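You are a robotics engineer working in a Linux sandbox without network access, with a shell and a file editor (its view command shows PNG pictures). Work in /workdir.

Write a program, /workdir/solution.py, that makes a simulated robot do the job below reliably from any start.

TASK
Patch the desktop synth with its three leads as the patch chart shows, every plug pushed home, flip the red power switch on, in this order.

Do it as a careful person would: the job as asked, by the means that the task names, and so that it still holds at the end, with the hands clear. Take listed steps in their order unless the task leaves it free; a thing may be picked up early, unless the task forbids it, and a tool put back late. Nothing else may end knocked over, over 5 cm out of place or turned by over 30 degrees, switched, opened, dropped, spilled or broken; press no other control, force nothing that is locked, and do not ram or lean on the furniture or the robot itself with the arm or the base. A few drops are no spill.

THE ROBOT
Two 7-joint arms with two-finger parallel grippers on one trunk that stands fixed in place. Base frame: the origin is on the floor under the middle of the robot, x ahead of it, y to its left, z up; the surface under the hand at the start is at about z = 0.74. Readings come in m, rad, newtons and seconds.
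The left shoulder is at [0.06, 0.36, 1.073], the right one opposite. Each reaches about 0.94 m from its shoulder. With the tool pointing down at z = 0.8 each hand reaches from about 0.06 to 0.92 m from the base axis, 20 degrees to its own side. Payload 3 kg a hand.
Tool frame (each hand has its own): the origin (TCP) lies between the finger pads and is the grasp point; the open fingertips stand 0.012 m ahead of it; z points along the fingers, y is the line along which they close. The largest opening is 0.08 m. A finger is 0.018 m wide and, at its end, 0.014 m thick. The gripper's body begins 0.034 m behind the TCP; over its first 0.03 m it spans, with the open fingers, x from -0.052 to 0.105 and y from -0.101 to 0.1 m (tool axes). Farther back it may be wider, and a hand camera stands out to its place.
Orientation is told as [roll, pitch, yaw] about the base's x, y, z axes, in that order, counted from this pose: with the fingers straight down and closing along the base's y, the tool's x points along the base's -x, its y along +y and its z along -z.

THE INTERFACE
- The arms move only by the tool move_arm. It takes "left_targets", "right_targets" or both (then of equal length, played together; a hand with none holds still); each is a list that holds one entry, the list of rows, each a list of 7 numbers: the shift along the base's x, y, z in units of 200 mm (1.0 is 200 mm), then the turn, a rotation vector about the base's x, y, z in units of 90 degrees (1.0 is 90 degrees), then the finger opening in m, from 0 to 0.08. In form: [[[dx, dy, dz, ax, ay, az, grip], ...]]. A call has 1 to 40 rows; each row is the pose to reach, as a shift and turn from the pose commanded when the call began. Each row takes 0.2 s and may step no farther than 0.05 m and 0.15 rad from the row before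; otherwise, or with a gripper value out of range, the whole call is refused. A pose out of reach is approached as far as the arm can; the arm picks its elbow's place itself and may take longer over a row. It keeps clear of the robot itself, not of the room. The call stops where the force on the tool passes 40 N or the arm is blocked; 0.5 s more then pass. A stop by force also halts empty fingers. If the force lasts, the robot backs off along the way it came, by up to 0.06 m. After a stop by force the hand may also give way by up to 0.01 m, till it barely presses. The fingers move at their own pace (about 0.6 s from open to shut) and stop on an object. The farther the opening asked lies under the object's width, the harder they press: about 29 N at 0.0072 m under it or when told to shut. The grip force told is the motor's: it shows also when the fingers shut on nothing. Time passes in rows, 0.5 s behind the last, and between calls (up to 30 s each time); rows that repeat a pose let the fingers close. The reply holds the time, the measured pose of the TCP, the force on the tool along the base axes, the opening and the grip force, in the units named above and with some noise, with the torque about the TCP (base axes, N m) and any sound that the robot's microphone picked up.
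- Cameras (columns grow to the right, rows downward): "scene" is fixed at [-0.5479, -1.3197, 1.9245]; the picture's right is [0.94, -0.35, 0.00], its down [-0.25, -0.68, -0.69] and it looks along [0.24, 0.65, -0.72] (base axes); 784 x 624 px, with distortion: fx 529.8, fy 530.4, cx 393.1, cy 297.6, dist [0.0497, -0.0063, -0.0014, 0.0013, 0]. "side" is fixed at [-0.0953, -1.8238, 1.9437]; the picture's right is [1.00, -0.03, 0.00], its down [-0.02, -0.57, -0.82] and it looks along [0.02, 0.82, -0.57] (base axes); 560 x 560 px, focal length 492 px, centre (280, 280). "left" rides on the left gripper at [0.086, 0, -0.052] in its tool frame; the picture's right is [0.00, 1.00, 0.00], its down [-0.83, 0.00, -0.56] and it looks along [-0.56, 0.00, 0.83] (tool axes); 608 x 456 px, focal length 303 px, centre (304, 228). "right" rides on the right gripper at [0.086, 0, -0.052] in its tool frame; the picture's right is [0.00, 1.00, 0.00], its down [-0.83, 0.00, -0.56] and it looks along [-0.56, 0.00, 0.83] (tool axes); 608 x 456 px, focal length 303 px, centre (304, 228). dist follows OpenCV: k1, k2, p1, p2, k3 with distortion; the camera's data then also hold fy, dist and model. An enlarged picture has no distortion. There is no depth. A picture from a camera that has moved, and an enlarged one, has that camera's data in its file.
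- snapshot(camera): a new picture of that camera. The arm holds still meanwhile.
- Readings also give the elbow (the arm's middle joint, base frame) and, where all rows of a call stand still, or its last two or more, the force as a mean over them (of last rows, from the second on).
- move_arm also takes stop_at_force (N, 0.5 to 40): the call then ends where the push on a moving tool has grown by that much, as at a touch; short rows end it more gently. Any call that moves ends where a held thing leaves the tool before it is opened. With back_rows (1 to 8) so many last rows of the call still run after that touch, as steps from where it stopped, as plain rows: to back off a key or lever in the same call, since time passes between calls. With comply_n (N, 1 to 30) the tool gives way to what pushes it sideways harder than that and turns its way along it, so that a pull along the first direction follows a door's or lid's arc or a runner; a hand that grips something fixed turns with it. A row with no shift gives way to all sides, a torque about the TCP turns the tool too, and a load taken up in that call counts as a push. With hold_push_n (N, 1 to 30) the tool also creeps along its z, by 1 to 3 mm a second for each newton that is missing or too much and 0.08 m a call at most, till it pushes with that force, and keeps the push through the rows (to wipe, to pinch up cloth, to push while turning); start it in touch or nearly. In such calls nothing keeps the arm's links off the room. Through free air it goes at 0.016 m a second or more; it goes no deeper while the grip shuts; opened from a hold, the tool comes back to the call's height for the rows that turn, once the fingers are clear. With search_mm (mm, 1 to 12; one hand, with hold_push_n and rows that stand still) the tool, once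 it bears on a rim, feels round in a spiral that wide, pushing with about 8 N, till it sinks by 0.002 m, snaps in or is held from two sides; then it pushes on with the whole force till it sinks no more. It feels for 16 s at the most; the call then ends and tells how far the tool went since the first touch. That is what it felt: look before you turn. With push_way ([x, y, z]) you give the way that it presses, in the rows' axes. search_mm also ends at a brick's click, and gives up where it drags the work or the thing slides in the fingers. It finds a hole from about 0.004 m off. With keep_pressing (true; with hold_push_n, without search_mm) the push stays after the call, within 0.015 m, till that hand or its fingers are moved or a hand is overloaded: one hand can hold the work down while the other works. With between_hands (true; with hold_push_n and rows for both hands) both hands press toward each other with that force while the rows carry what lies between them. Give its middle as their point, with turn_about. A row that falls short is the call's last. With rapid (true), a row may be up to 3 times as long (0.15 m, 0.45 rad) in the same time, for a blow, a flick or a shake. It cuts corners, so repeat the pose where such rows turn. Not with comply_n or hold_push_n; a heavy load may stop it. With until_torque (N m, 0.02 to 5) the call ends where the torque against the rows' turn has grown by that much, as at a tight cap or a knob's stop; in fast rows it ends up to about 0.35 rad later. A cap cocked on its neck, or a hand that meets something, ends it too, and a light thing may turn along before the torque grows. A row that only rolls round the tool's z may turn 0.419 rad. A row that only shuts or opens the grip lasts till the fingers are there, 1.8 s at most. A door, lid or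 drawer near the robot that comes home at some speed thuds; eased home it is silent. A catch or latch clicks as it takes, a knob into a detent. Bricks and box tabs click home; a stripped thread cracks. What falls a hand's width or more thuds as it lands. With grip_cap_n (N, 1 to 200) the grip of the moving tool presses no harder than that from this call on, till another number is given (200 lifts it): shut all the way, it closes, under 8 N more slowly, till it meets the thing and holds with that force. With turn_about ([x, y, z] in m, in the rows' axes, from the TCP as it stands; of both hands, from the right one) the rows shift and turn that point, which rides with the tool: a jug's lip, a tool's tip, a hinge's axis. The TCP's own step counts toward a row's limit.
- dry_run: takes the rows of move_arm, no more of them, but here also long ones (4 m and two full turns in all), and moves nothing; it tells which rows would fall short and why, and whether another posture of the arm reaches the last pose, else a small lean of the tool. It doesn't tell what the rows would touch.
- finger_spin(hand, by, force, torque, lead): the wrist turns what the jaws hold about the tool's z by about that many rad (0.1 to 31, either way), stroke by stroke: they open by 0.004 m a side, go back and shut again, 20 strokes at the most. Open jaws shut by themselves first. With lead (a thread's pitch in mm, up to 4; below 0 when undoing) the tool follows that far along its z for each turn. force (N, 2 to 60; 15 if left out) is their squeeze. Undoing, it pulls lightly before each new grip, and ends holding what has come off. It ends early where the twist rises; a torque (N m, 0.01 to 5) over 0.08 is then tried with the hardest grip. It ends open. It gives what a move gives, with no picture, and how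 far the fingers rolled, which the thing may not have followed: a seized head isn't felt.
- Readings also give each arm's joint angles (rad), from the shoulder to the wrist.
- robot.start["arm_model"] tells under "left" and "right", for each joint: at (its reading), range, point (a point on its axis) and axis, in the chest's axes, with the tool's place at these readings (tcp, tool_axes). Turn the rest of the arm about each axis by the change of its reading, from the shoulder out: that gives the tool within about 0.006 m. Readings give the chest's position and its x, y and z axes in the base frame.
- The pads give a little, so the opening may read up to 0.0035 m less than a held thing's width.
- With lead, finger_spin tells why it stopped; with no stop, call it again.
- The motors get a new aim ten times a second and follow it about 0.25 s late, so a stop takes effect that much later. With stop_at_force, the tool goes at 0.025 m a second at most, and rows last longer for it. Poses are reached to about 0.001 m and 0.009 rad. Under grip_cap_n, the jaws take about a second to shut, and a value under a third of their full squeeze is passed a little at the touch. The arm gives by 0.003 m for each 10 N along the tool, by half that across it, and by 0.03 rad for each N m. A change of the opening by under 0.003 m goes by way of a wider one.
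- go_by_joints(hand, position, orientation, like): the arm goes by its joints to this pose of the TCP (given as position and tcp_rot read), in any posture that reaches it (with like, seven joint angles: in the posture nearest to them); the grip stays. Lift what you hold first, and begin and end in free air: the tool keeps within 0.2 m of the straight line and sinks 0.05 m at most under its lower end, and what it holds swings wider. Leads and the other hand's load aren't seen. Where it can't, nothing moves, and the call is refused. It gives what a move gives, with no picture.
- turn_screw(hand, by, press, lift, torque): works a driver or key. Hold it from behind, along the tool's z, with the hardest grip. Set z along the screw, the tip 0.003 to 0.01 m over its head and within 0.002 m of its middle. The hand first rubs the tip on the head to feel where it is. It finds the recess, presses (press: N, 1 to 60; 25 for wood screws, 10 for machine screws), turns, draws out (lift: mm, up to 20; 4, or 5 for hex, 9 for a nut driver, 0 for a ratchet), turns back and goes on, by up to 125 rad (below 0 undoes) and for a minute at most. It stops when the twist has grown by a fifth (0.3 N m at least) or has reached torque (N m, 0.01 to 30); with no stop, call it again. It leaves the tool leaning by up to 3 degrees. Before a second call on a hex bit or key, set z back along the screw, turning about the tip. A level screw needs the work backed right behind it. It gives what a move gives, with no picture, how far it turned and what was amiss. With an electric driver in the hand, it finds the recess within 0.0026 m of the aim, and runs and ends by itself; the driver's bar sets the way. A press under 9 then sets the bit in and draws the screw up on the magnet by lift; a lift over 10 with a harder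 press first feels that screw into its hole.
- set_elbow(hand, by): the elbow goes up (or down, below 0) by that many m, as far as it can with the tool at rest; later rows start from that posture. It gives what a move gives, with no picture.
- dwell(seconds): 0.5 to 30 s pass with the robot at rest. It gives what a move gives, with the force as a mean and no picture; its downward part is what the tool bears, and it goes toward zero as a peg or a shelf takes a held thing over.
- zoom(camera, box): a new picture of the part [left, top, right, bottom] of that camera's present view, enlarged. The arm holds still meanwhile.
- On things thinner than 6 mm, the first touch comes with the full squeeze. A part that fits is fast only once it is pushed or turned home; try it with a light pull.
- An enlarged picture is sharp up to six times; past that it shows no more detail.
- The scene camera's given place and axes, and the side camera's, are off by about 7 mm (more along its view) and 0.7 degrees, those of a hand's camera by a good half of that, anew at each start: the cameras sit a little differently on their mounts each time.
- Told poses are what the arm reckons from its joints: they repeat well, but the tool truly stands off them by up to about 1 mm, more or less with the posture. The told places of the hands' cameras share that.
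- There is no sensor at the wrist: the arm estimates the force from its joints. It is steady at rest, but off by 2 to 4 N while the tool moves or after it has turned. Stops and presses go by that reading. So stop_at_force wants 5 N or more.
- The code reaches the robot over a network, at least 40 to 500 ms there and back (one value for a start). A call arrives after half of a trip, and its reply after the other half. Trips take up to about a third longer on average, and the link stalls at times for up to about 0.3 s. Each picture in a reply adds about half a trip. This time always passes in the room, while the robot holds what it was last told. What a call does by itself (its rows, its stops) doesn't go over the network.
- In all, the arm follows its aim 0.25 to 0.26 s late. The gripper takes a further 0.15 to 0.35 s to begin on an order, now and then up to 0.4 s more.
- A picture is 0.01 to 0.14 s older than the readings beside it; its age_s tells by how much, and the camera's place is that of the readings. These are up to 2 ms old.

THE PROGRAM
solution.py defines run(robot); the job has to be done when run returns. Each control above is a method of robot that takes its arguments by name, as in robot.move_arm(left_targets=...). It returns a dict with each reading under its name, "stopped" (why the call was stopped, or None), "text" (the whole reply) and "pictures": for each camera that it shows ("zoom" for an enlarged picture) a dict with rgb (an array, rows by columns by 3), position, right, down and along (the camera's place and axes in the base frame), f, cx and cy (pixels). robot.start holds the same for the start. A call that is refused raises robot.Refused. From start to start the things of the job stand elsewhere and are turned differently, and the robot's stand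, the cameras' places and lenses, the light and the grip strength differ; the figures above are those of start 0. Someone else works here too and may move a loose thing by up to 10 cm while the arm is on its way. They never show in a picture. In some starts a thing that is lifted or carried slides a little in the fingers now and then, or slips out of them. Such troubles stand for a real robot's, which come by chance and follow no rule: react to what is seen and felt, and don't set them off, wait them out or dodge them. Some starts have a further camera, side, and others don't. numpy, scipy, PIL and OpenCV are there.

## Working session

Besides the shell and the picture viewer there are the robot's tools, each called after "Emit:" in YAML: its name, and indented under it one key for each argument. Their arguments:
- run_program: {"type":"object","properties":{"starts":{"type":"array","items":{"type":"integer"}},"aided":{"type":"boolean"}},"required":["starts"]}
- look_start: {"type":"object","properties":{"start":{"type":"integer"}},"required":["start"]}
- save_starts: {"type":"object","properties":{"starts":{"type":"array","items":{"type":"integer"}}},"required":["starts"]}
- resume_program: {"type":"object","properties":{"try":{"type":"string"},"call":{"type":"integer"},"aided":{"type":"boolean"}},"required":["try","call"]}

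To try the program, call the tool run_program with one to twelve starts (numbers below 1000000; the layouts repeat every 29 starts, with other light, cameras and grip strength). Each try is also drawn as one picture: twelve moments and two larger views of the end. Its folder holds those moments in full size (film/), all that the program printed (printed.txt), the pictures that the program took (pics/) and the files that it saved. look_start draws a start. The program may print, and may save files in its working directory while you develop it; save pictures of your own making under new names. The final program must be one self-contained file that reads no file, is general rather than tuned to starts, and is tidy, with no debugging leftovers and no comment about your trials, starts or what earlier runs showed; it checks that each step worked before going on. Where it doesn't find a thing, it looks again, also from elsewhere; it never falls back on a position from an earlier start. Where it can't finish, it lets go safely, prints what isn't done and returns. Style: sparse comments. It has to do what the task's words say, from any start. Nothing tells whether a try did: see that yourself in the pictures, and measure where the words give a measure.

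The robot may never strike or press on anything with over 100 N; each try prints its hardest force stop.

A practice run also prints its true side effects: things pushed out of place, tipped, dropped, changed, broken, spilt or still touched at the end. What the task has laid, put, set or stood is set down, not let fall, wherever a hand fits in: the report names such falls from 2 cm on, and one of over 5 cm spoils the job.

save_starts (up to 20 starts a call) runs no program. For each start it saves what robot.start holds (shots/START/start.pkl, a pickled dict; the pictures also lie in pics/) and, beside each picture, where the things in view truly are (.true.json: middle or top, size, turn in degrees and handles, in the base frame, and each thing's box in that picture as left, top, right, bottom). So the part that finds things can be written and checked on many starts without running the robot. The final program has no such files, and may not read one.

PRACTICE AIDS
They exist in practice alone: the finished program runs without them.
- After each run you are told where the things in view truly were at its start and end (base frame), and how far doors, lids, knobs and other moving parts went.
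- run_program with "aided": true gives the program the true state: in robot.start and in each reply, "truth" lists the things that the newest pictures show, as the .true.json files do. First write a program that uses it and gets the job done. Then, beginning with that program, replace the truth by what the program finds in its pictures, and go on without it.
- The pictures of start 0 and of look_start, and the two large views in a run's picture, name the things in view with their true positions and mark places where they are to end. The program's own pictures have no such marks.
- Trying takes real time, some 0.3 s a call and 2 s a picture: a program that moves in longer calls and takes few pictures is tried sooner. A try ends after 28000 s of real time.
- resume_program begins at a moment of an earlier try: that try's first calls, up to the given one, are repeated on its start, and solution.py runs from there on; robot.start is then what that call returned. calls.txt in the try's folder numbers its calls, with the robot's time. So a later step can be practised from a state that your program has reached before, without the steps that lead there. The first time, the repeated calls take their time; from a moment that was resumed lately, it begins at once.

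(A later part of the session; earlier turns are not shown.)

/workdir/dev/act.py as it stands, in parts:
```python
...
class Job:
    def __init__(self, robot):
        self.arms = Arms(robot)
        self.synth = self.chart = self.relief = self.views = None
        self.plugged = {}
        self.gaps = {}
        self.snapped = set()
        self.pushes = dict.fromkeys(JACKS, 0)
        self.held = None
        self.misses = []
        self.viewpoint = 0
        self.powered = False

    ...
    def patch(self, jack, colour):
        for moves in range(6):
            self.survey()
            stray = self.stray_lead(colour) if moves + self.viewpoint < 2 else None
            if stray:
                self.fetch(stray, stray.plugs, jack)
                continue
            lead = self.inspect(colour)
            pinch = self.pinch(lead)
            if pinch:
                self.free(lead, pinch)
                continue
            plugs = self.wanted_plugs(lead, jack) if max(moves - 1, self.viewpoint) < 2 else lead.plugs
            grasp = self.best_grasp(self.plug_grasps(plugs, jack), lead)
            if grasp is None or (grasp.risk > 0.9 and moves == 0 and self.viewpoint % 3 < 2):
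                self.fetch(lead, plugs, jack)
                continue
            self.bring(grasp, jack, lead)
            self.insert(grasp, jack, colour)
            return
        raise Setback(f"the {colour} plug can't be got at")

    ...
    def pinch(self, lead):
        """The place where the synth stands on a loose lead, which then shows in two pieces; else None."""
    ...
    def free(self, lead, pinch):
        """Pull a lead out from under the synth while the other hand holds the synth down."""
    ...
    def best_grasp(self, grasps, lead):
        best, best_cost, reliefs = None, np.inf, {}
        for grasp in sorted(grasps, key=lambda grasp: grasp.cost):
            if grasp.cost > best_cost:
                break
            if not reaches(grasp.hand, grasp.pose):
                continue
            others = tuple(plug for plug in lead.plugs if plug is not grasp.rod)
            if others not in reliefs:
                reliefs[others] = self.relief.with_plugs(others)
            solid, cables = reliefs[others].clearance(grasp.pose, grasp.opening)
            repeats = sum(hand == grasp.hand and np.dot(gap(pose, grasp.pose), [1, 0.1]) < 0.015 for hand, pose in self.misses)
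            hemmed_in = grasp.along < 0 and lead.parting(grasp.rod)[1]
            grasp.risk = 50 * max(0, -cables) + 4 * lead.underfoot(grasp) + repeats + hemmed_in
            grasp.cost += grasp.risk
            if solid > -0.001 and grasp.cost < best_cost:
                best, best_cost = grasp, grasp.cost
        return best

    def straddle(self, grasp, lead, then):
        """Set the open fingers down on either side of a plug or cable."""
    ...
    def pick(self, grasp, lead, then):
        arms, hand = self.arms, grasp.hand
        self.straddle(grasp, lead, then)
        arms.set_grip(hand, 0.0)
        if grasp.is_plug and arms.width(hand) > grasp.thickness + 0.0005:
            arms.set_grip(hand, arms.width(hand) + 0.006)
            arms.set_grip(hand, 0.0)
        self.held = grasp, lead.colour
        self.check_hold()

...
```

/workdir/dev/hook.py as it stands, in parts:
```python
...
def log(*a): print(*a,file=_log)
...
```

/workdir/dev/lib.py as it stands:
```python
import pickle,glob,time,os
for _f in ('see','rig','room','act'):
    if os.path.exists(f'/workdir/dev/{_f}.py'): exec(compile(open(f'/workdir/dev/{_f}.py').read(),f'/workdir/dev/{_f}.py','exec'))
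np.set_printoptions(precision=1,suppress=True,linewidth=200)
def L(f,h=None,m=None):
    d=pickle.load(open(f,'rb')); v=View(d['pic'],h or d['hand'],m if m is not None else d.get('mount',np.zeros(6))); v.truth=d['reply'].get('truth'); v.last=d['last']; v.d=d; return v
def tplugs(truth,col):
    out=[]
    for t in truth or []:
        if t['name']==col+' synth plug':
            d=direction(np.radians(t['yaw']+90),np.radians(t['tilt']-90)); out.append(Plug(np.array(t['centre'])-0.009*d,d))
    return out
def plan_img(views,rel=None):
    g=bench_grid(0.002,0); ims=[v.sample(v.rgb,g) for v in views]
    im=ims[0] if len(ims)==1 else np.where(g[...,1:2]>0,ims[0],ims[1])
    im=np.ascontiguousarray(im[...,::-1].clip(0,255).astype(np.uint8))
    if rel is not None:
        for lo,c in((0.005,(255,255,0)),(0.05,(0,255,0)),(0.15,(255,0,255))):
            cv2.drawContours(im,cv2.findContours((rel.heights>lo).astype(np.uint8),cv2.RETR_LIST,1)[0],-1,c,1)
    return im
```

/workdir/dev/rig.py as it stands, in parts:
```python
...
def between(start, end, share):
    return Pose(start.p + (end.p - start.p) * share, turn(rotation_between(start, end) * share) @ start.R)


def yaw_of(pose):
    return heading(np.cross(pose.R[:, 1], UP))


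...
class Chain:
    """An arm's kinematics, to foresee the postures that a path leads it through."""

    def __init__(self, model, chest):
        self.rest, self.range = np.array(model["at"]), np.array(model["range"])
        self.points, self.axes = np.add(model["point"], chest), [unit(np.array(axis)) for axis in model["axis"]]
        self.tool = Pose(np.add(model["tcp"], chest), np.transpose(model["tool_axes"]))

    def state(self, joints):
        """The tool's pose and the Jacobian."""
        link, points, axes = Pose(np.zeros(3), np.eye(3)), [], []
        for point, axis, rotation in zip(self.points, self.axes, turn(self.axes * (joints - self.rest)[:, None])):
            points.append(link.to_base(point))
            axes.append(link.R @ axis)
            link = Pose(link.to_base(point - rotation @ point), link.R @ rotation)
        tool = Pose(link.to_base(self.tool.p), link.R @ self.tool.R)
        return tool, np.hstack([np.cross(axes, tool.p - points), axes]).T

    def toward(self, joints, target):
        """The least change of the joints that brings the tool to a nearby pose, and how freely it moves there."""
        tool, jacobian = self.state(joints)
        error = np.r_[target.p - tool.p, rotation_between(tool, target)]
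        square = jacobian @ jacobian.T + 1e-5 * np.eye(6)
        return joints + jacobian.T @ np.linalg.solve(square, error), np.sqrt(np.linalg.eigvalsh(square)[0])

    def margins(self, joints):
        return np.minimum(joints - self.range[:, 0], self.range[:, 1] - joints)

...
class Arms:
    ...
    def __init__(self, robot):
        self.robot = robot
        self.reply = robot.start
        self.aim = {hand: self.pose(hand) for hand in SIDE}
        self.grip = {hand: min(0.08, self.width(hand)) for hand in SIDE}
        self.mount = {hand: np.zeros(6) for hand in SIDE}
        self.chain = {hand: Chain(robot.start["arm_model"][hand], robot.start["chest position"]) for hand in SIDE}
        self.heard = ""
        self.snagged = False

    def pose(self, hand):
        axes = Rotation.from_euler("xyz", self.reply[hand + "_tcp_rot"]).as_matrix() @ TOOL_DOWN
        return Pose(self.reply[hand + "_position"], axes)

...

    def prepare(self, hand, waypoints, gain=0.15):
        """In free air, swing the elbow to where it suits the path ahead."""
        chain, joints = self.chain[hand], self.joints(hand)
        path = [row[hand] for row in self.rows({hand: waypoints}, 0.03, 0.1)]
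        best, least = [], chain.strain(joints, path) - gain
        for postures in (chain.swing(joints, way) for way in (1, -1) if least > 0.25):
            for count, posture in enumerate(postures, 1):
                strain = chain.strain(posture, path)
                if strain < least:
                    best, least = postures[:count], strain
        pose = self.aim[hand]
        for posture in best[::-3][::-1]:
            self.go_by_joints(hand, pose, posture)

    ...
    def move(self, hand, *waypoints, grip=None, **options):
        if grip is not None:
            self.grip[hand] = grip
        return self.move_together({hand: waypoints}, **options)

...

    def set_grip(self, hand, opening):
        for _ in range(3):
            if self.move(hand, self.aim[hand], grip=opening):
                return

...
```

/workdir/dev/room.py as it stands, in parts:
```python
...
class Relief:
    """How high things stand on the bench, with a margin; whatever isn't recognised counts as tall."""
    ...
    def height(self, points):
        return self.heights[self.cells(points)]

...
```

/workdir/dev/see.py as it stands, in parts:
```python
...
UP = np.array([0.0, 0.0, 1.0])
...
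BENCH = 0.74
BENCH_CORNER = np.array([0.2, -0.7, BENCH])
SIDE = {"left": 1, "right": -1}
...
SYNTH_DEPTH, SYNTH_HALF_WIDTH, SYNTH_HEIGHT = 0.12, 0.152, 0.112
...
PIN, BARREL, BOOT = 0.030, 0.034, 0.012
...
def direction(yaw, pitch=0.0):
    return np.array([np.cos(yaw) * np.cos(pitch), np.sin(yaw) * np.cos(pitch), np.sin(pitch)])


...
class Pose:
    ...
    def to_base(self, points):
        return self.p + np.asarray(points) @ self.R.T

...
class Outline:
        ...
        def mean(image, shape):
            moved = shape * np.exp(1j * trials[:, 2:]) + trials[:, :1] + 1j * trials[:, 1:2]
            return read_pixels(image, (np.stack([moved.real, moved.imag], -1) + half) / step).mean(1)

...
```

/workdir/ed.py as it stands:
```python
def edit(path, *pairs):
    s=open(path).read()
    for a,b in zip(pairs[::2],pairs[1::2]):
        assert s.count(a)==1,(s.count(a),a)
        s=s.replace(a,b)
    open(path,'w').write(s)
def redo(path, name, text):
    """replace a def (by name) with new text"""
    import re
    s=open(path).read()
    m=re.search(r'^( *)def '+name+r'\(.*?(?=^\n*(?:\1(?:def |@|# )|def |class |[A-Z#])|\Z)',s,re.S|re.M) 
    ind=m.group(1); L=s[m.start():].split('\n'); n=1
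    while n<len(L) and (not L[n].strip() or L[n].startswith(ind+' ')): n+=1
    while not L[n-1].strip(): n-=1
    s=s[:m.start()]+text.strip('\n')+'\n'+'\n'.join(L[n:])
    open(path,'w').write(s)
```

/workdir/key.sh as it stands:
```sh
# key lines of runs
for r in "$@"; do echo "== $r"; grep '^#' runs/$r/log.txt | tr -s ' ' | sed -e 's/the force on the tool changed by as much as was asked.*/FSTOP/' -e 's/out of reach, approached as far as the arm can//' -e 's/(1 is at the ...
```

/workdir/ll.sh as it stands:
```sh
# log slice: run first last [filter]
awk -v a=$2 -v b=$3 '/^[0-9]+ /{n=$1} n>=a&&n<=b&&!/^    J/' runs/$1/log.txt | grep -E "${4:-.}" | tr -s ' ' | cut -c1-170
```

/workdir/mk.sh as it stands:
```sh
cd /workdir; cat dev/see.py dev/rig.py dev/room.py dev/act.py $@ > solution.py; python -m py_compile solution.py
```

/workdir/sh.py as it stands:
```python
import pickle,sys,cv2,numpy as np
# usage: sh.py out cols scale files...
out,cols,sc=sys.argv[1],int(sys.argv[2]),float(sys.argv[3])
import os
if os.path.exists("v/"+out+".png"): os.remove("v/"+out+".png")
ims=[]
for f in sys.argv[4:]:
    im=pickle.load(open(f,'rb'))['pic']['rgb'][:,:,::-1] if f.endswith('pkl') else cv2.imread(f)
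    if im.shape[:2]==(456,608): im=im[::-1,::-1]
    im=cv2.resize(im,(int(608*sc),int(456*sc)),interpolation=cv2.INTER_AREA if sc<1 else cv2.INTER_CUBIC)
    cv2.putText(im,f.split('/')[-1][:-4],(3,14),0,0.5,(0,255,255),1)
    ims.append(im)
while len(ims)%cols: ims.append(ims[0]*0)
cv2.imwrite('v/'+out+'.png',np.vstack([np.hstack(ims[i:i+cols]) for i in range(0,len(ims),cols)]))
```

Emit:
resume_program:
  try: "015_start155"
  call: 184
  aided: true

```text
start 155: the program ran to its end; ended at 467 s after 9 calls; force stops 0; side effects: purple synth plug b is still touched; picture: runs/017_start155/film.png
truly, at the start (base frame, m): yellow synth lead middle [0.592, -0.181, 0.743]; yellow synth plug middle [0.711, -0.171, 0.747], turned -96.0 degrees; yellow synth plug middle [0.707, -0.213, 0.747], turned -95.0 degrees; green synth lead middle [0.643, -0.002, 0.743]; green synth plug middle [0.654, 0.116, 0.747], turned -16.0 degrees; green synth plug middle [0.695, 0.105, 0.747], turned -16.0 degrees; purple synth lead middle [0.564, 0.301, 0.743]; purple synth plug middle [0.681, 0.282, 0.747], turned -109.0 degrees; purple synth plug middle [0.667, 0.243, 0.747], turned -109.0 degrees; red power switch middle [0.824, -0.088, 0.856], turned to -14.0 degrees (shut -14.0, open 14.0); thumb nut middle [0.656, -0.437, 0.892], turned -90.0 degrees
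truly, at the end (base frame, m): green synth lead middle [0.658, -0.025, 0.777]; green synth plug middle [0.774, -0.077, 0.814], turned -86.0 degrees; purple synth lead middle [0.615, -0.151, 0.755]; purple synth plug middle [0.776, -0.108, 0.774], turned -86.0 degrees; purple synth plug middle [0.605, -0.301, 0.767], turned -150.0 degrees; red power switch middle [0.824, -0.088, 0.856], turned to -14.0 degrees (shut -14.0, open 14.0); scrap tray middle [0.69, -0.323, 0.754], turned -88.0 degrees; thumb nut middle [0.656, -0.437, 0.892], turned -90.0 degrees; valve middle [0.656, -0.479, 0.828], turned -90.0 degrees; valve preamp middle [0.68, -0.505, 0.817], turned -90.0 degrees; valve guard middle [0.656, -0.505, 0.859], turned -90.0 degrees; milky valve middle [0.656, -0.531, 0.828], turned -90.0 degrees; preamp gain knob middle [0.613, -0.569, 0.764], turned to -140.0 degrees (shut -140.0, open 140.0); thumb nut middle [0.656, -0.573, 0.892], turned -90.0 degrees; desktop synth cutoff knob middle [0.844, -0.031, 0.86], turned to 75.0 degrees (shut -140.0, open 140.0); desktop synth middle [0.834, 0.021, 0.797], turned -85.0 degrees
truly, parts that move: red power switch turns from -14 (shut) to 14 (open) degrees: -14 at the start, -14 to -14 on the way, -14 at the end; preamp gain knob turns from -140 (shut) to 140 (open) degrees: -140 at the start, -140 to -140 on the way, -140 at the end; desktop synth cutoff knob turns from -140 (shut) to 140 (open) degrees: 75 at the start, 75 to 75 on the way, 75 at the end
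Stopped: end
Not done: the purple plug in AMP IN, the yellow plug in FILTER IN, the power switch
```

```bash
cd /workdir && grep -v '^    ' runs/017_start155/log.txt | cut -c1-260
```

```text
185 snapshot left T<FIRST
# down 0.0 455.9 [('purple synth plug', [0.776, -0.108, 0.774], -86.0), ('purple synth plug', [0.593, -0.299, 0.747], -179.0), ('scrap tray', [0.67, -0.325, 0.754], -88.0)]
186 t460 FIRST<study l [ 591.8 -278.5  756. ] [ -0.4 -29.9 -58.4] F [0.5, 0.7, -0.1] w13.8
187 snapshot left T<FIRST
# shut 6.1 460.4 [('purple synth plug', [0.776, -0.108, 0.774], -86.0), ('purple synth plug', [0.604, -0.301, 0.747], -153.0), ('scrap tray', [0.69, -0.323, 0.754], -88.0)]
188 t462 FIRST<study l [ 591.7 -278.5  756. ] [ -0.4 -29.9 -58.4] F [0.4, 0.7, -0.1] w13.8
189 snapshot left T<FIRST
# shut2 5.5 462.0 [('purple synth plug', [0.776, -0.108, 0.774], -86.0), ('purple synth plug', [0.604, -0.301, 0.747], -153.0), ('scrap tray', [0.69, -0.323, 0.754], -88.0)]
190 t464 FIRST<study l [ 591.6 -278.5  756.3] [ -0.4 -29.9 -58.5] F [0.1, 0.7, 0.2] w12.4
191 snapshot left T<FIRST
# shut3 31.7 464.0 [('purple synth plug', [0.776, -0.108, 0.774], -86.0), ('purple synth plug', [0.605, -0.301, 0.747], -150.0), ('scrap tray', [0.69, -0.323, 0.754], -88.0)]
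192 t466 FIRST<study l [ 591.3 -279.   776. ] [ -0.4 -29.9 -58.4] F [-0.4, 0.6, -0.7] w12.4
193 snapshot left T<FIRST
# up 31.5 466.2 [('purple synth plug', [0.776, -0.108, 0.774], -86.0), ('purple synth plug', [0.605, -0.301, 0.767], -150.0), ('scrap tray', [0.69, -0.323, 0.754], -88.0)]
```

```bash
cd /workdir && sh key.sh 015_start264 | sed -n 1,60p; sh ll.sh 015_start264 110 135 | cut -c1-220; grep -n 'leant' runs/015_start*/log.txt | cut -c1-500
```

```text
== 015_start264
24 t42 inspect green -> green ['P[-189, -56, 7]124/0', 'P[-154, -33, 7]124/0'] cable21
58 t121 inspect yellow -> yellow ['P[18, -283, 7]35/0', 'P[-6, -249, 7]35/1'] cable21
58 t121 best_grasp -> None
58 t121 best_grasp -> G(right P[18, -283, 7]35/0 skew0 lean6 op17 c0.2)
58 t121 open_place OSC OUT -> 0.2094 [-39, -231, 14]35
58 t121 best_grasp -> G(right P[-6, -249, 7]35/1 skew0 lean6 op28 c0.1)
58 t121 open_place OSC OUT -> 0.1414 [-135, -153, 14]35
79 t180 inspect yellow -> yellow ['P[-89, -289, 6]-6/0', 'P[-123, -148, 6]41/0'] cable20
114 t283 inspect purple -> purple ['P[125, 269, 7]34/1', 'P[148, 234, 7]34/1'] cable17
114 t283 pinch -> R[22, 150, 2]-180/0
114 t283 best_grasp -> G(left P[125, 269, 7]34/1 skew0 lean30 op17 c1.5)
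118 straddle<pick !! ['the left forearm leant on something, up to 30 N']
119 straddle<pick !! ['the left forearm leant on something, up to 45 N', 'stopped in row 3 (left hand): the arm was blocked (forearm on something outs
120 let_go<straddle !! ['the left forearm leant on something, up to 16 N', 'hardest press of base, trunk or arm so far: 40 N']
121 let_go<straddle !! ['the left forearm leant on something, up to 9 N', 'hardest press of base, trunk or arm so far: 40 N']
123 SETBACK the hand met something straddle<pick
127 t314 inspect purple -> purple ['P[126, 268, 6]33/1', 'P[149, 234, 6]34/1'] cable16
127 t314 best_grasp -> None
127 t314 best_grasp -> G(left R[52, 223, 2]28/0 skew230 lean6 op47 c3.2)
127 t314 open_place FILTER OUT -> 0.3748 [-249, 335, 12]-102
127 t314 best_grasp -> G(left R[52, 223, 2]28/0 skew230 lean6 op47 c3.2)
127 t314 open_place FILTER OUT -> 0.3748 [-249, 335, 12]-102
135 put_down<fetch !! ["stopped in row 27 (left hand): FSTOP
137 put_down<fetch !! ["stopped in row 6 (left hand): FSTOP
148 t370 inspect purple -> purple ['P[-47, 332, 6]88/1', 'P[148, 232, 6]36/1'] cable15
148 t370 best_grasp -> G(left P[-47, 332, 6]88/1 skew0 lean30 op28 c0.6)
157 bring<patch !! ["stopped in row 13 (left hand): FSTOP
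159 bring<patch !! ["stopped in row 5 (left hand): FSTOP
160 SETBACK the lead is caught bring<patch
160 t401 resting_place purple -> [-120, 270, 16]-0
162 put_down !! ["stopped in row 4 (left hand): FSTOP
164 put_down !! ["stopped in row 5 (left hand): FSTOP
175 t430 inspect purple -> purple ['P[-85, 349, 6]113/-0', 'P[150, 230, 6]38/0'] cable19
175 t430 pinch -> R[32, 154, 2]180/0
175 t430 best_grasp -> G(left R[-38, 210, 2]106/-0 skew180 lean6 op20 c0.9)
192 put_down<free !! ["stopped in row 11 (left hand): FSTOP
201 t503 inspect purple -> purple ['P[-153, 355, 7]80/0', 'P[41, 215, 7]15/0'] cable20
201 t503 best_grasp -> G(left P[-153, 355, 7]80/0 skew0 lean30 op28 c0.3)
213 bring<patch !! ["stopped in row 17 (left hand): FSTOP
230 push<insert !! ["stopped in row 7 (left hand): FSTOP
233 push<insert !! ["stopped in row 3 (left hand): FSTOP
236 push<insert !! ['heard: snap', 'hardest press of base, trunk or arm so far: 40 N']
245 t624 inspect purple -> purple ['P[-169, -318, 7]-69/0'] cable24
246 t624 inspect yellow -> yellow ['P[-204, 260, 6]107/-0'] cable22
247 t624 inspect green -> green ['P[-45, -22, 7]-12/0'] cable22
268 push<insert !! ['heard: snap', 'hardest press of base, trunk or arm so far: 40 N']
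277 t692 inspect yellow -> yellow ['P[-203, 261, 7]107/-0'] cable22
278 t692 inspect purple -> purple ['P[-169, -318, 7]-69/0'] cable24
300 push<insert !! ["stopped in row 7 (left hand): FSTOP
304 push<insert !! ['heard: snap', 'hardest press of base, trunk or arm so far: 40 N']
313 t778 inspect yellow -> yellow ['P[-200, 263, 8]107/0'] cable22
313 t778 best_grasp -> G(right P[-200, 263, 8]107/0 skew0 lean30 op28 c0.3)
336 push<insert !! ["stopped in row 7 (right hand): FSTOP
339 push<insert !! ["stopped in row 3 (right hand): FSTOP
342 push<insert !! ['heard: snap', 'hardest press of base, trunk or arm so far: 40 N']
354 out  -0.0010 -0.0016 -0.0016 0.0012 0.0004 0.0009
366 switch_on !! ['heard: click', 'hardest press of base, trunk or arm so far: 40 N']
110 t279 clear_hands<survey l [660.5 333.7 959.1] [ 0. -29.8 -94.1] F [2.0, -1.0, -0.7] w80.1
111 t283 clear_hands<survey l [ 560.3 220.1 1119. ] [-0.1 10. -0.2] F [4.6, -0.9, 2.0] w80.1
111 t283 clear_hands<survey r [ 559.7 -219.7 1119.7] [0. 9.8 0.3] F [-1.8, 3.6, 2.6] w80.1
112 snapshot left survey<patch
113 snapshot right survey<patch
114 zoom left inspect<patch
# 114 t283 inspect purple -> purple ['P[125, 269, 7]34/1', 'P[148, 234, 7]34/1'] cable17
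# 114 t283 pinch -> R[22, 150, 2]-180/0
# 114 t283 best_grasp -> G(left P[125, 269, 7]34/1 skew0 lean30 op17 c1.5)
115 t289 fly<straddle l [902.7 314.7 931.2] [ -0.1 -30.1 29.4] F [4.2, -2.2, 5.9] w17.4
115 t289 fly<straddle r [ 419.9 -550. 1100.2] [-0.3 0.2 -0.2] F [-1.2, 3.0, 1.3] w80.1
116 t294 straddle<pick l [902.7 315. 831.7] [ -0.1 -30.1 29.4] F [-0.6, 3.6, -0.4] w17.4
117 zoom left straddle<pick
118 t298 straddle<pick l [904.5 314.5 780.1] [ -0.6 -30.5 29.7] F [-0.3, -1.2, 1.0] w17.4
# 118 straddle<pick !! ['the left forearm leant on something, up to 30 N']
119 t299 straddle<pick l [906.7 314.3 781.7] [ -1. -30.8 29.9] F [0.2, 0.3, 0.2] w17.4
# 119 straddle<pick !! ['the left forearm leant on something, up to 45 N', 'stopped in row 3 (left hand): the arm was blocked (forearm on something outside); the commande
120 t301 let_go<straddle l [907.2 314.7 780.6] [ -0.9 -30.5 29.9] F [1.5, 0.6, 0.5] w28.4
# 120 let_go<straddle !! ['the left forearm leant on something, up to 16 N', 'hardest press of base, trunk or arm so far: 40 N']
121 t302 let_go<straddle l [906.3 314.6 793.4] [ -0.8 -30.4 29.8] F [1.2, -0.8, -2.0] w28.4
# 121 let_go<straddle !! ['the left forearm leant on something, up to 9 N', 'hardest press of base, trunk or arm so far: 40 N']
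122 t303 let_go<straddle l [906.5 314.3 793.5] [ -0.8 -30.4 29.8] F [-0.6, 0.8, -0.8] w40.3
123 t310 withdraw<let_go l [906.3 314.4 957.7] [ -0.8 -30.4 29.8] F [2.2, 0.0, -3.0] w40.3
# 123 SETBACK the hand met something straddle<pick
124 t314 clear_hands<survey l [ 469.4 160.2 1117.5] [ 0.1 10.3 -0.2] F [1.4, 0.2, -2.9] w80.1
124 t314 clear_hands<survey r [ 469.5 -159.7 1119.8] [-0.3 10.3 -0.2] F [-2.9, 4.1, 2.4] w80.1
125 snapshot left survey<patch
126 snapshot right survey<patch
127 zoom left inspect<patch
# 127 t314 inspect purple -> purple ['P[126, 268, 6]33/1', 'P[149, 234, 6]34/1'] cable16
# 127 t314 best_grasp -> None
# 127 t314 best_grasp -> G(left R[52, 223, 2]28/0 skew230 lean6 op47 c3.2)
# 127 t314 open_place FILTER OUT -> 0.3748 [-249, 335, 12]-102
# 127 t314 best_grasp -> G(left R[52, 223, 2]28/0 skew230 lean6 op47 c3.2)
# 127 t314 open_place FILTER OUT -> 0.3748 [-249, 335, 12]-102
128 t321 fly<straddle l [797.8 260.1 929.5] [ 0.2 -5.7 -106.1] F [-0.2, -2.1, -8.1] w47.1
128 t321 fly<straddle r [ 420.5 -550.3 1100.4] [ 0. -0.2 0.1] F [-1.4, 2.8, 1.4] w80.1
129 t326 straddle<pick l [798. 259.7 828.2] [ 0.2 -5.7 -105.9] F [-0.6, 0.2, 1.0] w47.1
130 zoom left straddle<pick
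131 t330 straddle<pick l [798.6 259. 769.2] [ -0.2 -6. -105.9] F [0.1, -0.6, 1.5] w47.1
132 t333 straddle<pick l [799.1 259. 753. ] [ -0.2 -6. -105.9] F [1.8, -1.5, -2.1] w47.1
133 t335 pick<fetch l [799.1 259. 753.1] [ -0.2 -6. -105.9] F [2.0, -1.1, -1.5] w4.0
134 t337 put_down<fetch l [798.6 258.5 795. ] [ -0.3 -5.9 -105.9] F [-1.6, -1.4, -1.1] w4.0
135 t344 put_down<fetch l [674.5 267.1 794.6] [ -0.2 -6. -105.8] F [-0.8, 0.9, -1.6] w4.0
# 135 put_down<fetch !! ["stopped in row 27 (left hand): the force on the tool changed by as much as was asked; the commanded pose now lies on the row's line, as far alon
runs/015_start264/log.txt:255:# 118 straddle<pick !! ['the left forearm leant on something, up to 30 N']
runs/015_start264/log.txt:258:# 119 straddle<pick !! ['the left forearm leant on something, up to 45 N', 'stopped in row 3 (left hand): the arm was blocked (forearm on something outside); the commanded pose is now the measured one']
runs/015_start264/log.txt:261:# 120 let_go<straddle !! ['the left forearm leant on something, up to 16 N', 'hardest press of base, trunk or arm so far: 40 N']
runs/015_start264/log.txt:264:# 121 let_go<straddle !! ['the left forearm leant on something, up to 9 N', 'hardest press of base, trunk or arm so far: 40 N']
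```

```bash
cd /workdir && ls runs/015_start264/film; python - <<'E'
exec(open('dev/lib.py').read())
st=pickle.load(open('shots/3/start.pkl','rb'))
np.set_printoptions(precision=3)
for h in SIDE:
    m=st['arm_model'][h]
    print(h,np.array(m['at'])); print(np.array(m['point'])+st['chest position']); print(np.array(m['axis'])); print(m['range'])
c=Chain(st['arm_model']['left'],st['chest position'])
J=np.array([0.335,1.295,-0.442,0.986,0.115,0.485,0.721])
t,jac=c.state(J); print(t.p); print(jac[3:].T)
d=pickle.load(open('runs/015_start264/p114.pkl','rb')); print(d['synth'])
print(SYNTH_DEPTH,SYNTH_HALF_WIDTH,SYNTH_HEIGHT)
v=[L('runs/015_start264/p112.pkl'),L('runs/015_start264/p113.pkl')]
rel=Relief(v,Pose(*d['synth']),d['plugged'])
im=plan_img(v,rel)[::-1,::-1]
a=cv2.imread('start0/pics/000_scene.png')
print(im.shape,a.shape,BENCH_CORNER)
cv2.imwrite('v/a.png',cv2.resize(im,None,fx=1.5,fy=1.5))
E
```

```text
00_0s.png
01_39s.png
02_66s.png
03_104s.png
04_142s.png
05_211s.png
06_277s.png
07_390s.png
08_486s.png
09_675s.png
10_794s.png
11_908s.png
left [ 0.127 -0.247  0.142  2.098  0.036  1.29   0.254]
[[ 0.06   0.36   1.073]
 [ 0.06   0.36   1.073]
 [-0.017  0.37   1.379]
 [ 0.06   0.348  1.399]
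 [ 0.439  0.247  1.372]
 [ 0.439  0.247  1.372]
 [ 0.524  0.225  1.264]]
[[ 0.     0.    -1.   ]
 [ 0.127  0.992  0.   ]
 [ 0.243 -0.031 -0.97 ]
 [ 0.261  0.965  0.035]
 [-0.93   0.241  0.278]
 [ 0.251  0.968 -0.   ]
 [ 0.001 -0.     1.   ]]
[[-2.86234, 2.86234], [-1.72788, 1.72788], [-2.86234, 2.86234], [0.10472, 3.03687], [-2.86234, 2.86234], [-0.57596, 3.12414], [-3.64774, 2.07694]]
right [ 0.143 -0.094  0.095  1.862  0.009  1.373  0.235]
[[ 0.06  -0.36   1.073]
 [ 0.06  -0.36   1.073]
 [ 0.031 -0.364  1.387]
 [ 0.111 -0.345  1.395]
 [ 0.492 -0.253  1.401]
 [ 0.492 -0.253  1.401]
 [ 0.578 -0.232  1.294]]
[[ 0.     0.     1.   ]
 [-0.142  0.99   0.   ]
 [-0.093 -0.013  0.996]
 [-0.235  0.972 -0.009]
 [ 0.953  0.229 -0.197]
 [-0.233  0.972  0.   ]
 [ 0.     0.    -1.   ]]
[[-2.86234, 2.86234], [-1.72788, 1.72788], [-2.86234, 2.86234], [0.10472, 3.03687], [-2.86234, 2.86234], [-0.57596, 3.12414], [-3.64774, 2.07694]]
[0.907 0.314 0.782]
[[ 0.     0.    -1.   ]
 [ 0.329  0.944  0.   ]
 [-0.909  0.316 -0.272]
 [ 0.187  0.892  0.412]
 [-0.813 -0.095  0.575]
 [ 0.123  0.937  0.328]
 [-0.454 -0.241  0.858]]
(array([0.729, 0.042, 0.74 ]), array([[ 0.997,  0.081,  0.   ],
       [-0.081,  0.997, -0.   ],
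       [-0.   ,  0.   ,  1.   ]]))
0.12 0.152 0.112
(450, 700, 3) (624, 784, 3) [ 0.2  -0.7   0.74]
```

View /workdir/v/a.png

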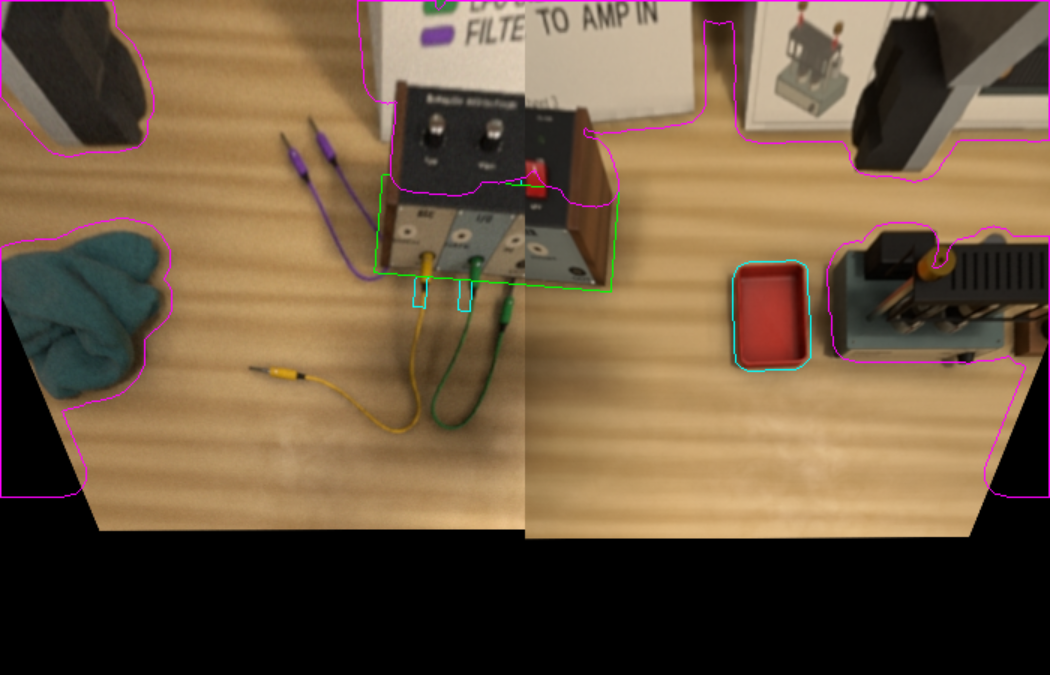

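```bash
cd /workdir && python - <<'E'
exec(open('dev/lib.py').read())
st=pickle.load(open('shots/0/start.pkl','rb'))
ims=[]
for cam in ('scene','side'):
    P=st['pictures'][cam]; im=np.ascontiguousarray(P['rgb'][:,:,::-1]); S=4
    im=cv2.resize(im,None,fx=S,fy=S,interpolation=cv2.INTER_CUBIC)
    R=np.array([P['right'],P['down'],P['along']]); pts=[]
    for h in SIDE:
        m=st['arm_model'][h]; w=np.array(m['point'][5])+st['chest position']; a=np.array(m['axis'][5])
        for s,c in((-0.13,(0,0,255)),(0,(0,255,0)),(0.13,(255,0,0))):
            q=R@(w+s*a-P['position']); uv=(np.array([P['cx'],P['cy']])+P['f']*q[:2]/q[2])*S
            cv2.circle(im,tuple(uv.astype(int).tolist()),4,c,-1); pts.append(uv)
    c=np.mean(pts,0).astype(int); ims.append(im[max(0,c[1]-300):max(0,c[1]-300)+600,c[0]-450:c[0]+300])
cv2.imwrite('v/a.png',np.hstack(ims))
E
```

```text
(no output)
```

View /workdir/v/a.png

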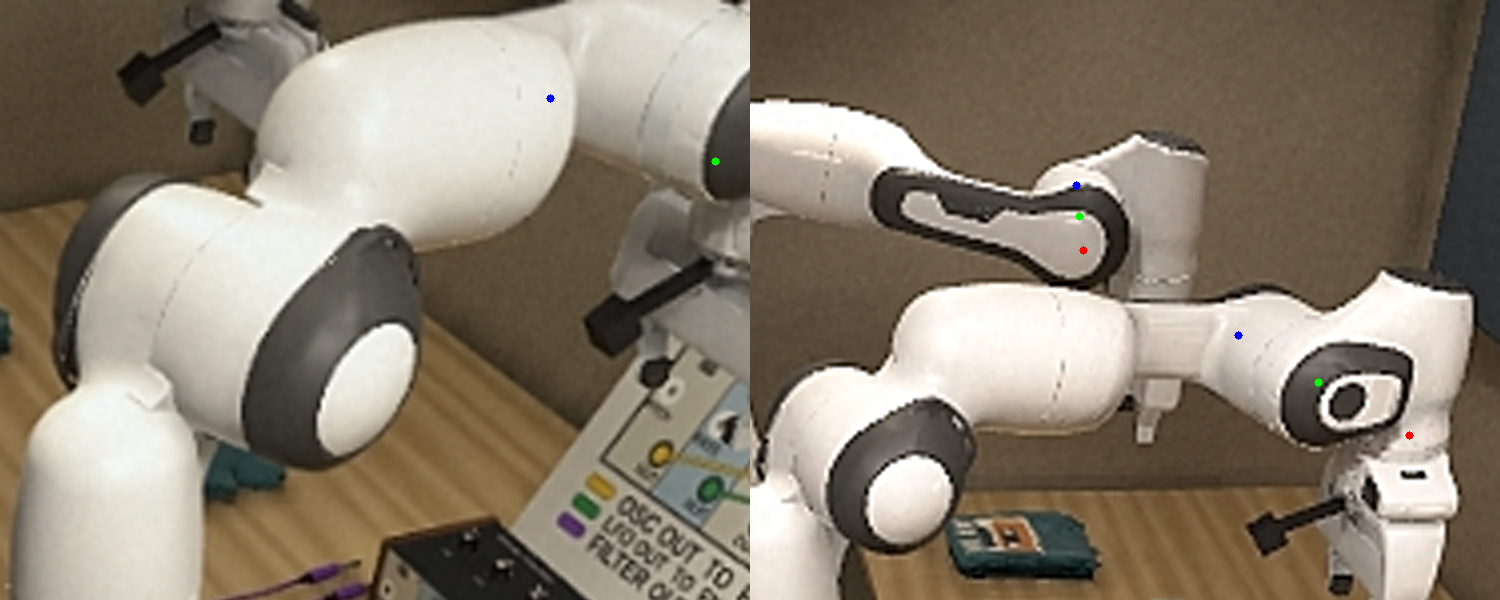

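```bash
cd /workdir && python - <<'E'
from ed import *
edit('dev/rig.py',
'''    def __init__(self, model, chest):
''','''    def __init__(self, model, chest, side):
        self.side = side
''',
'''    def state(self, joints):
        """The tool's pose and the Jacobian."""
        link,''','''    def links(self, joints):
        """The tool's pose, a point on each joint's axis, and the axes."""
        link,''',
'''        tool = Pose(link.to_base(self.tool.p), link.R @ self.tool.R)
        return tool, np.hstack''','''        return Pose(link.to_base(self.tool.p), link.R @ self.tool.R), points, axes

    def state(self, joints):
        """The tool's pose and the Jacobian."""
        tool, points, axes = self.links(joints)
        return tool, np.hstack''',
'''    def margins(self''','''    def housing(self, joints, target):
        """The middle line of the wrist's housing, which bulges toward the other arm, once the tool is at a pose."""
        start = self.links(joints)[0]
        for share in np.linspace(0.1, 1, 10):
            joints = self.toward(joints, between(start, target, share))[0]
        _, points, axes = self.links(joints)
        return points[5] - self.side * np.outer(np.linspace(-0.01, 0.09, 5), axes[5])

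    def margins(self''',
'''        self.chain = {hand: Chain(robot.start["arm_model"][hand], robot.start["chest position"]) for hand in SIDE}
''','''        chest = robot.start["chest position"]
        self.chain = {hand: Chain(robot.start["arm_model"][hand], chest, SIDE[hand]) for hand in SIDE}
''',
'''    def prepare(self''','''    def housing(self, hand, pose):
        return self.chain[hand].housing(self.joints(hand), pose)

    def prepare(self''')
s=open('dev/room.py').read()
s+='''
    def headroom(self, housing):
        """How far the wrist's housing stays above solid things."""
        rim = np.array([0.048 * direction(angle) for angle in np.arange(0, 2 * np.pi, 0.5)])
        points = housing[:, None] + rim - 0.05 * UP
        return (points[..., 2] - BENCH - self.height(points)).min()
'''
open('dev/room.py','w').write(s)
E
cat > dev/h1.py <<'E'
exec(open('dev/lib.py').read())
import re,sys
st=pickle.load(open('shots/3/start.pkl','rb'))
C={h[0]:Chain(st['arm_model'][h],st['chest position'],SIDE[h]) for h in SIDE}
for run in sys.argv[1:]:
    Ls=open(f'runs/{run}/log.txt').read().split('\n'); rel=None; J0={}; Jl={}; out=[]
    for i,l in enumerate(Ls):
        m=re.match(r'(\d+) snapshot right survey',l)
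        if m:
            n=int(m[1]); v=[L(f'runs/{run}/p{k:03d}.pkl') for k in (n-1,n)]
            if v[0].d['synth']: rel=Relief(v,Pose(*v[0].d['synth']),v[0].d['plugged']); J0=dict(Jl)
        m=re.match(r'(\d+) t\d+ (\S+) ([lr]) \[',l)
        if m and Ls[i+1].startswith('    J'):
            J=np.array(eval(Ls[i+1][6:])); h=m[3]; Jl[h]=J
            if rel:
                t=C[h].links(J)[0]; a=rel.headroom(C[h].housing(J,t)); b=rel.headroom(C[h].housing(J0[h],t))
                if min(a,b)<0.012: print(run,m[1],m[2],h,t.p*1000,'%.0f'%np.degrees(yaw_of(t)),'real %.0f pred %.0f'%(a*1000,b*1000))
E
python dev/h1.py $(cd runs; ls -d 012_* 013_* 015_*) | awk '{k=$1" "$4; if(k!=p || $2>n+3) print; else if ($3~/straddle|pick</) print; p=k; n=$2}' | head -80
```

```text
015_start264 118 straddle<pick l [905.5 315.4 779.5] 29 real -36 pred -38
015_start264 119 straddle<pick l [907.2 314.  782. ] 29 real -35 pred -37
015_start264 120 let_go<straddle l [907.5 314.2 780.9] 29 real -34 pred -36
015_start264 121 let_go<straddle l [906.8 314.9 794.4] 29 real -21 pred -23
015_start264 122 let_go<straddle l [906.5 314.7 793.4] 29 real -21 pred -23
```

```bash
cd /workdir && python - <<'E'
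from ed import *
edit('dev/act.py',
'''            if solid > -0.001 and grasp.cost < best_cost:
                best, best_cost = grasp, grasp.cost
        return best
''','''            if solid > -0.001 and grasp.cost < best_cost and self.has_room(grasp):
                best, best_cost = grasp, grasp.cost
        return best

    def has_room(self, grasp):
        """Whether the wrist stays clear of things, and a plug too as the jaws turn it square."""
        reach = BARREL + PIN - grasp.along
        squared = grasp.pose.p + reach * np.sign(np.cos(grasp.skew)) * direction(yaw_of(grasp.pose))
        if grasp.is_plug and abs(np.sin(grasp.skew)) > 0.1 and self.relief.height(squared) > 0:
            return False
        return self.relief.headroom(self.arms.housing(grasp.hand, grasp.pose)) > 0
''',
'''        self.straddle(grasp, lead, then)
        arms.set_grip(hand, 0.0)
''','''        self.straddle(grasp, lead, then)
        for force in (5, 200):
            arms.set_grip(hand, 0.0, grip_cap_n=force)
''',
'''            pinch = self.pinch(lead)
            if pinch:
                self.free(lead, pinch)
                continue
''','''            self.pinches[colour] = self.pinch(lead) or self.pinches.get(colour)
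            if self.pinches[colour]:
                self.free(lead, self.pinches[colour])
                del self.pinches[colour]
                continue
''',
'''        self.held = None
        self.misses = []
''','''        self.pinches = {}
        self.held = None
        self.misses = []
''')
edit('dev/rig.py',
'''    def set_grip(self, hand, opening):
        for _ in range(3):
            if self.move(hand, self.aim[hand], grip=opening):
''','''    def set_grip(self, hand, opening, **options):
        for _ in range(3):
            if self.move(hand, self.aim[hand], grip=opening, **options):
''')
E
sh key.sh 015_start58 | awk '$1>=205'
```

```text
== 015_start58
207 t475 inspect yellow -> yellow [] cable25
208 t475 inspect purple -> purple ['P[-146, -275, 7]-70/0'] cable21
231 push<insert !! ["stopped in row 7 (left hand): FSTOP
234 push<insert !! ["stopped in row 3 (left hand): FSTOP
237 push<insert !! ["stopped in row 5 (left hand): FSTOP
238 push<insert !! ["stopped in row 6 (left hand): FSTOP
239 push<insert !! ['heard: snap', "stopped in row 7 (left hand): FSTOP
249 t564 inspect yellow -> yellow [] cable23
249 t564 best_grasp -> None
249 t564 best_grasp -> None
249 t564 best_grasp -> G(right R[-238, 179, 2]109/0 skew0 lean6 op20 c0.3)
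265 t605 inspect yellow -> yellow [] cable22
265 t605 best_grasp -> None
265 t605 best_grasp -> None
265 t605 best_grasp -> G(right R[-222, 61, 2]115/0 skew0 lean6 op20 c0.3)
281 t643 inspect yellow -> yellow [] cable22
281 t643 best_grasp -> None
281 t643 best_grasp -> None
281 t643 best_grasp -> G(right R[-236, 75, 2]115/0 skew0 lean6 op20 c0.3)
297 t682 inspect yellow -> yellow [] cable21
297 t682 best_grasp -> None
297 t682 best_grasp -> None
297 t682 best_grasp -> G(right R[-152, 40, 2]31/0 skew0 lean6 op20 c0.3)
304 comb<fetch !! ["stopped in row 14 (right hand): FSTOP
313 t718 inspect yellow -> yellow [] cable23
313 t718 best_grasp -> None
313 t718 best_grasp -> None
313 t718 best_grasp -> G(right R[-266, 141, 2]115/-0 skew0 lean6 op20 c0.3)
329 t756 inspect yellow -> yellow [] cable20
329 t756 best_grasp -> None
329 t756 best_grasp -> None
329 t756 best_grasp -> G(right R[-142, 45, 2]37/0 skew0 lean6 op20 c0.3)
337 comb<fetch !! ["stopped in row 14 (right hand): FSTOP
341 SETBACK the yellow plug can't be got at patch
346 t797 inspect yellow -> yellow [] cable24
346 t797 best_grasp -> None
346 t797 best_grasp -> None
346 t797 best_grasp -> G(right R[-257, 103, 2]115/-0 skew0 lean6 op20 c0.3)
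362 t834 inspect yellow -> yellow [] cable23
362 t834 best_grasp -> None
362 t834 best_grasp -> None
362 t834 best_grasp -> G(right R[-194, 42, 2]7/0 skew0 lean6 op20 c0.3)
369 comb<fetch !! ["stopped in row 11 (right hand): FSTOP
377 t870 inspect yellow -> yellow ['P[-261, 253, 7]116/-0'] cable23
401 enter<insert !! ["stopped in row 10 (right hand): FSTOP
403 t933 enter right FILTER IN -> False
409 enter<insert !! ["stopped in row 10 (right hand): FSTOP
411 t943 enter right FILTER IN -> False
417 enter<insert !! ["stopped in row 12 (right hand): FSTOP
419 t954 enter right FILTER IN -> False
419 SETBACK the yellow plug doesn't go into FILTER IN insert<patch
419 t954 resting_place yellow -> [-120, 215, 16]28
422 put_down !! ["stopped in row 19 (right hand): FSTOP
424 put_down !! ["stopped in row 5 (right hand): FSTOP
438 t995 inspect yellow -> yellow ['P[-130, -17, 7]-44/-10'] cable19
438 t995 best_grasp -> G(left P[-130, -17, 7]-44/-10 skew0 lean30 op28 c1.7)
469 out  -0.0015 -0.0015 -0.0018 0.0003 -0.0003 0.0002
481 switch_on !! ['heard: click']
```

```bash
cd /workdir && R=runs/015_start58; python sh.py a 3 0.9 $R/p249.pkl $R/p297.pkl $R/p377.pkl $R/p399.pkl $R/p402.pkl $R/p438.pkl; sh ll.sh 015_start58 377 403 | cut -c1-140
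```

```text
377 zoom left inspect<patch
# 377 t870 inspect yellow -> yellow ['P[-261, 253, 7]116/-0'] cable23
# 377 t870 best_grasp -> G(right P[-261, 253, 7]116/-0 skew0 lean30 op28 c0.1)
378 t876 fly<straddle l [ 419.9 549.6 1100.8] [-0.5 0.1 -0.2] F [-3.4, -2.7, 0.8] w79.9
378 t876 fly<straddle r [379.2 242.6 930.3] [ -0.2 -29.9 123.9] F [-1.1, -4.2, 7.8] w27.7
379 t881 straddle<pick r [379.4 242.8 830.7] [ -0.2 -30. 123.7] F [0.8, 0.2, 2.0] w27.7
380 zoom right straddle<pick
381 t885 straddle<pick r [379.1 242.3 772.4] [ 0.1 -29.7 124. ] F [-1.3, 0.8, -0.7] w27.7
382 t888 straddle<pick r [379.3 242.2 756.1] [ 0.1 -29.7 123.9] F [0.7, 0.4, 0.9] w27.7
383 t889 pick<bring r [379.3 242.1 756.3] [ 0.1 -29.7 123.9] F [0.5, 0.6, 0.9] w13.0
384 t890 bring<patch r [378.6 242.9 775.5] [ 0.1 -29.7 124. ] F [0.7, -1.5, -3.4] w13.0
385 t895 bring<patch r [378.4 242.7 880. ] [ 0.1 -29.7 124. ] F [-1.1, 0.0, -0.1] w13.0
386 t904 bring<patch r [493.9 80.1 886.3] [ 0. -29.9 55.9] F [0.4, 2.5, -1.4] w13.0
387 t910 bring<patch r [574.3 -33.6 890.8] [ 0.2 -29.8 8.1] F [1.3, 2.4, -5.2] w13.0
388 t912 bring<patch r [574.3 -33.5 890.7] [ 0.2 -29.8 8.2] F [1.6, 2.1, -5.5] w13.0
389 snapshot right confirm_synth<insert
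390 t915 confirm_synth<insert l [ 520.2 360.2 1100.4] [ -0.1 -22.9 -49.4] F [-1.6, 0.4, -0.1] w79.9
391 snapshot left confirm_synth<insert
392 t917 go_by_joints<prepare l [ 520.5 360.5 1100.7] [ -0.2 -22.7 -49.6] F [-3.0, 0.8, 1.7] w79.9
393 t918 go_by_joints<prepare l [ 519.8 359.9 1100.2] [ 0.2 -22.8 -49.5] F [-2.0, -0.1, -1.1] w79.9
394 t920 go_by_joints<prepare l [ 520.4 360.5 1100.6] [ 0.2 -22.8 -49.5] F [-1.6, 2.9, -0.2] w79.9
395 t922 insert<patch l [558.8 155.2 959.7] [ -0.1 -30. -82.2] F [-3.2, 3.0, -1.2] w79.9
396 t926 insert<patch l [558.5 154.7 908.8] [ -0.1 -30. -82. ] F [-0.2, -1.7, 1.4] w79.9
396 t926 insert<patch r [594.7 -31.3 843. ] [ 0.2 -30.2 7.6] F [1.7, -0.5, 1.5] w13.0
397 snapshot right insert<patch
398 snapshot left measure<insert
399 zoom left measure<insert
# 399 t926 fit_held_plug yellow -> P[-66, -58, 94]-0/2 1.4067531
400 t929 enter<insert r [606.1 -30.2 823.9] [ 0.2 -28.1 7.9] F [-1.0, 0.3, 1.0] w13.0
401 t932 enter<insert r [615.4 -28.2 823.6] [ 0. -27.8 7.7] F [-4.7, 1.1, -0.6] w13.0
# 401 enter<insert !! ["stopped in row 10 (right hand): the force on the tool changed by as much as was asked; the commanded pose now lies o
402 snapshot left enter<insert
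403 t933 enter<insert r [602.8 -30.9 824. ] [ 0.1 -28.3 8.2] F [1.6, 0.2, -1.5] w13.0
# 403 t933 enter right FILTER IN -> False
```

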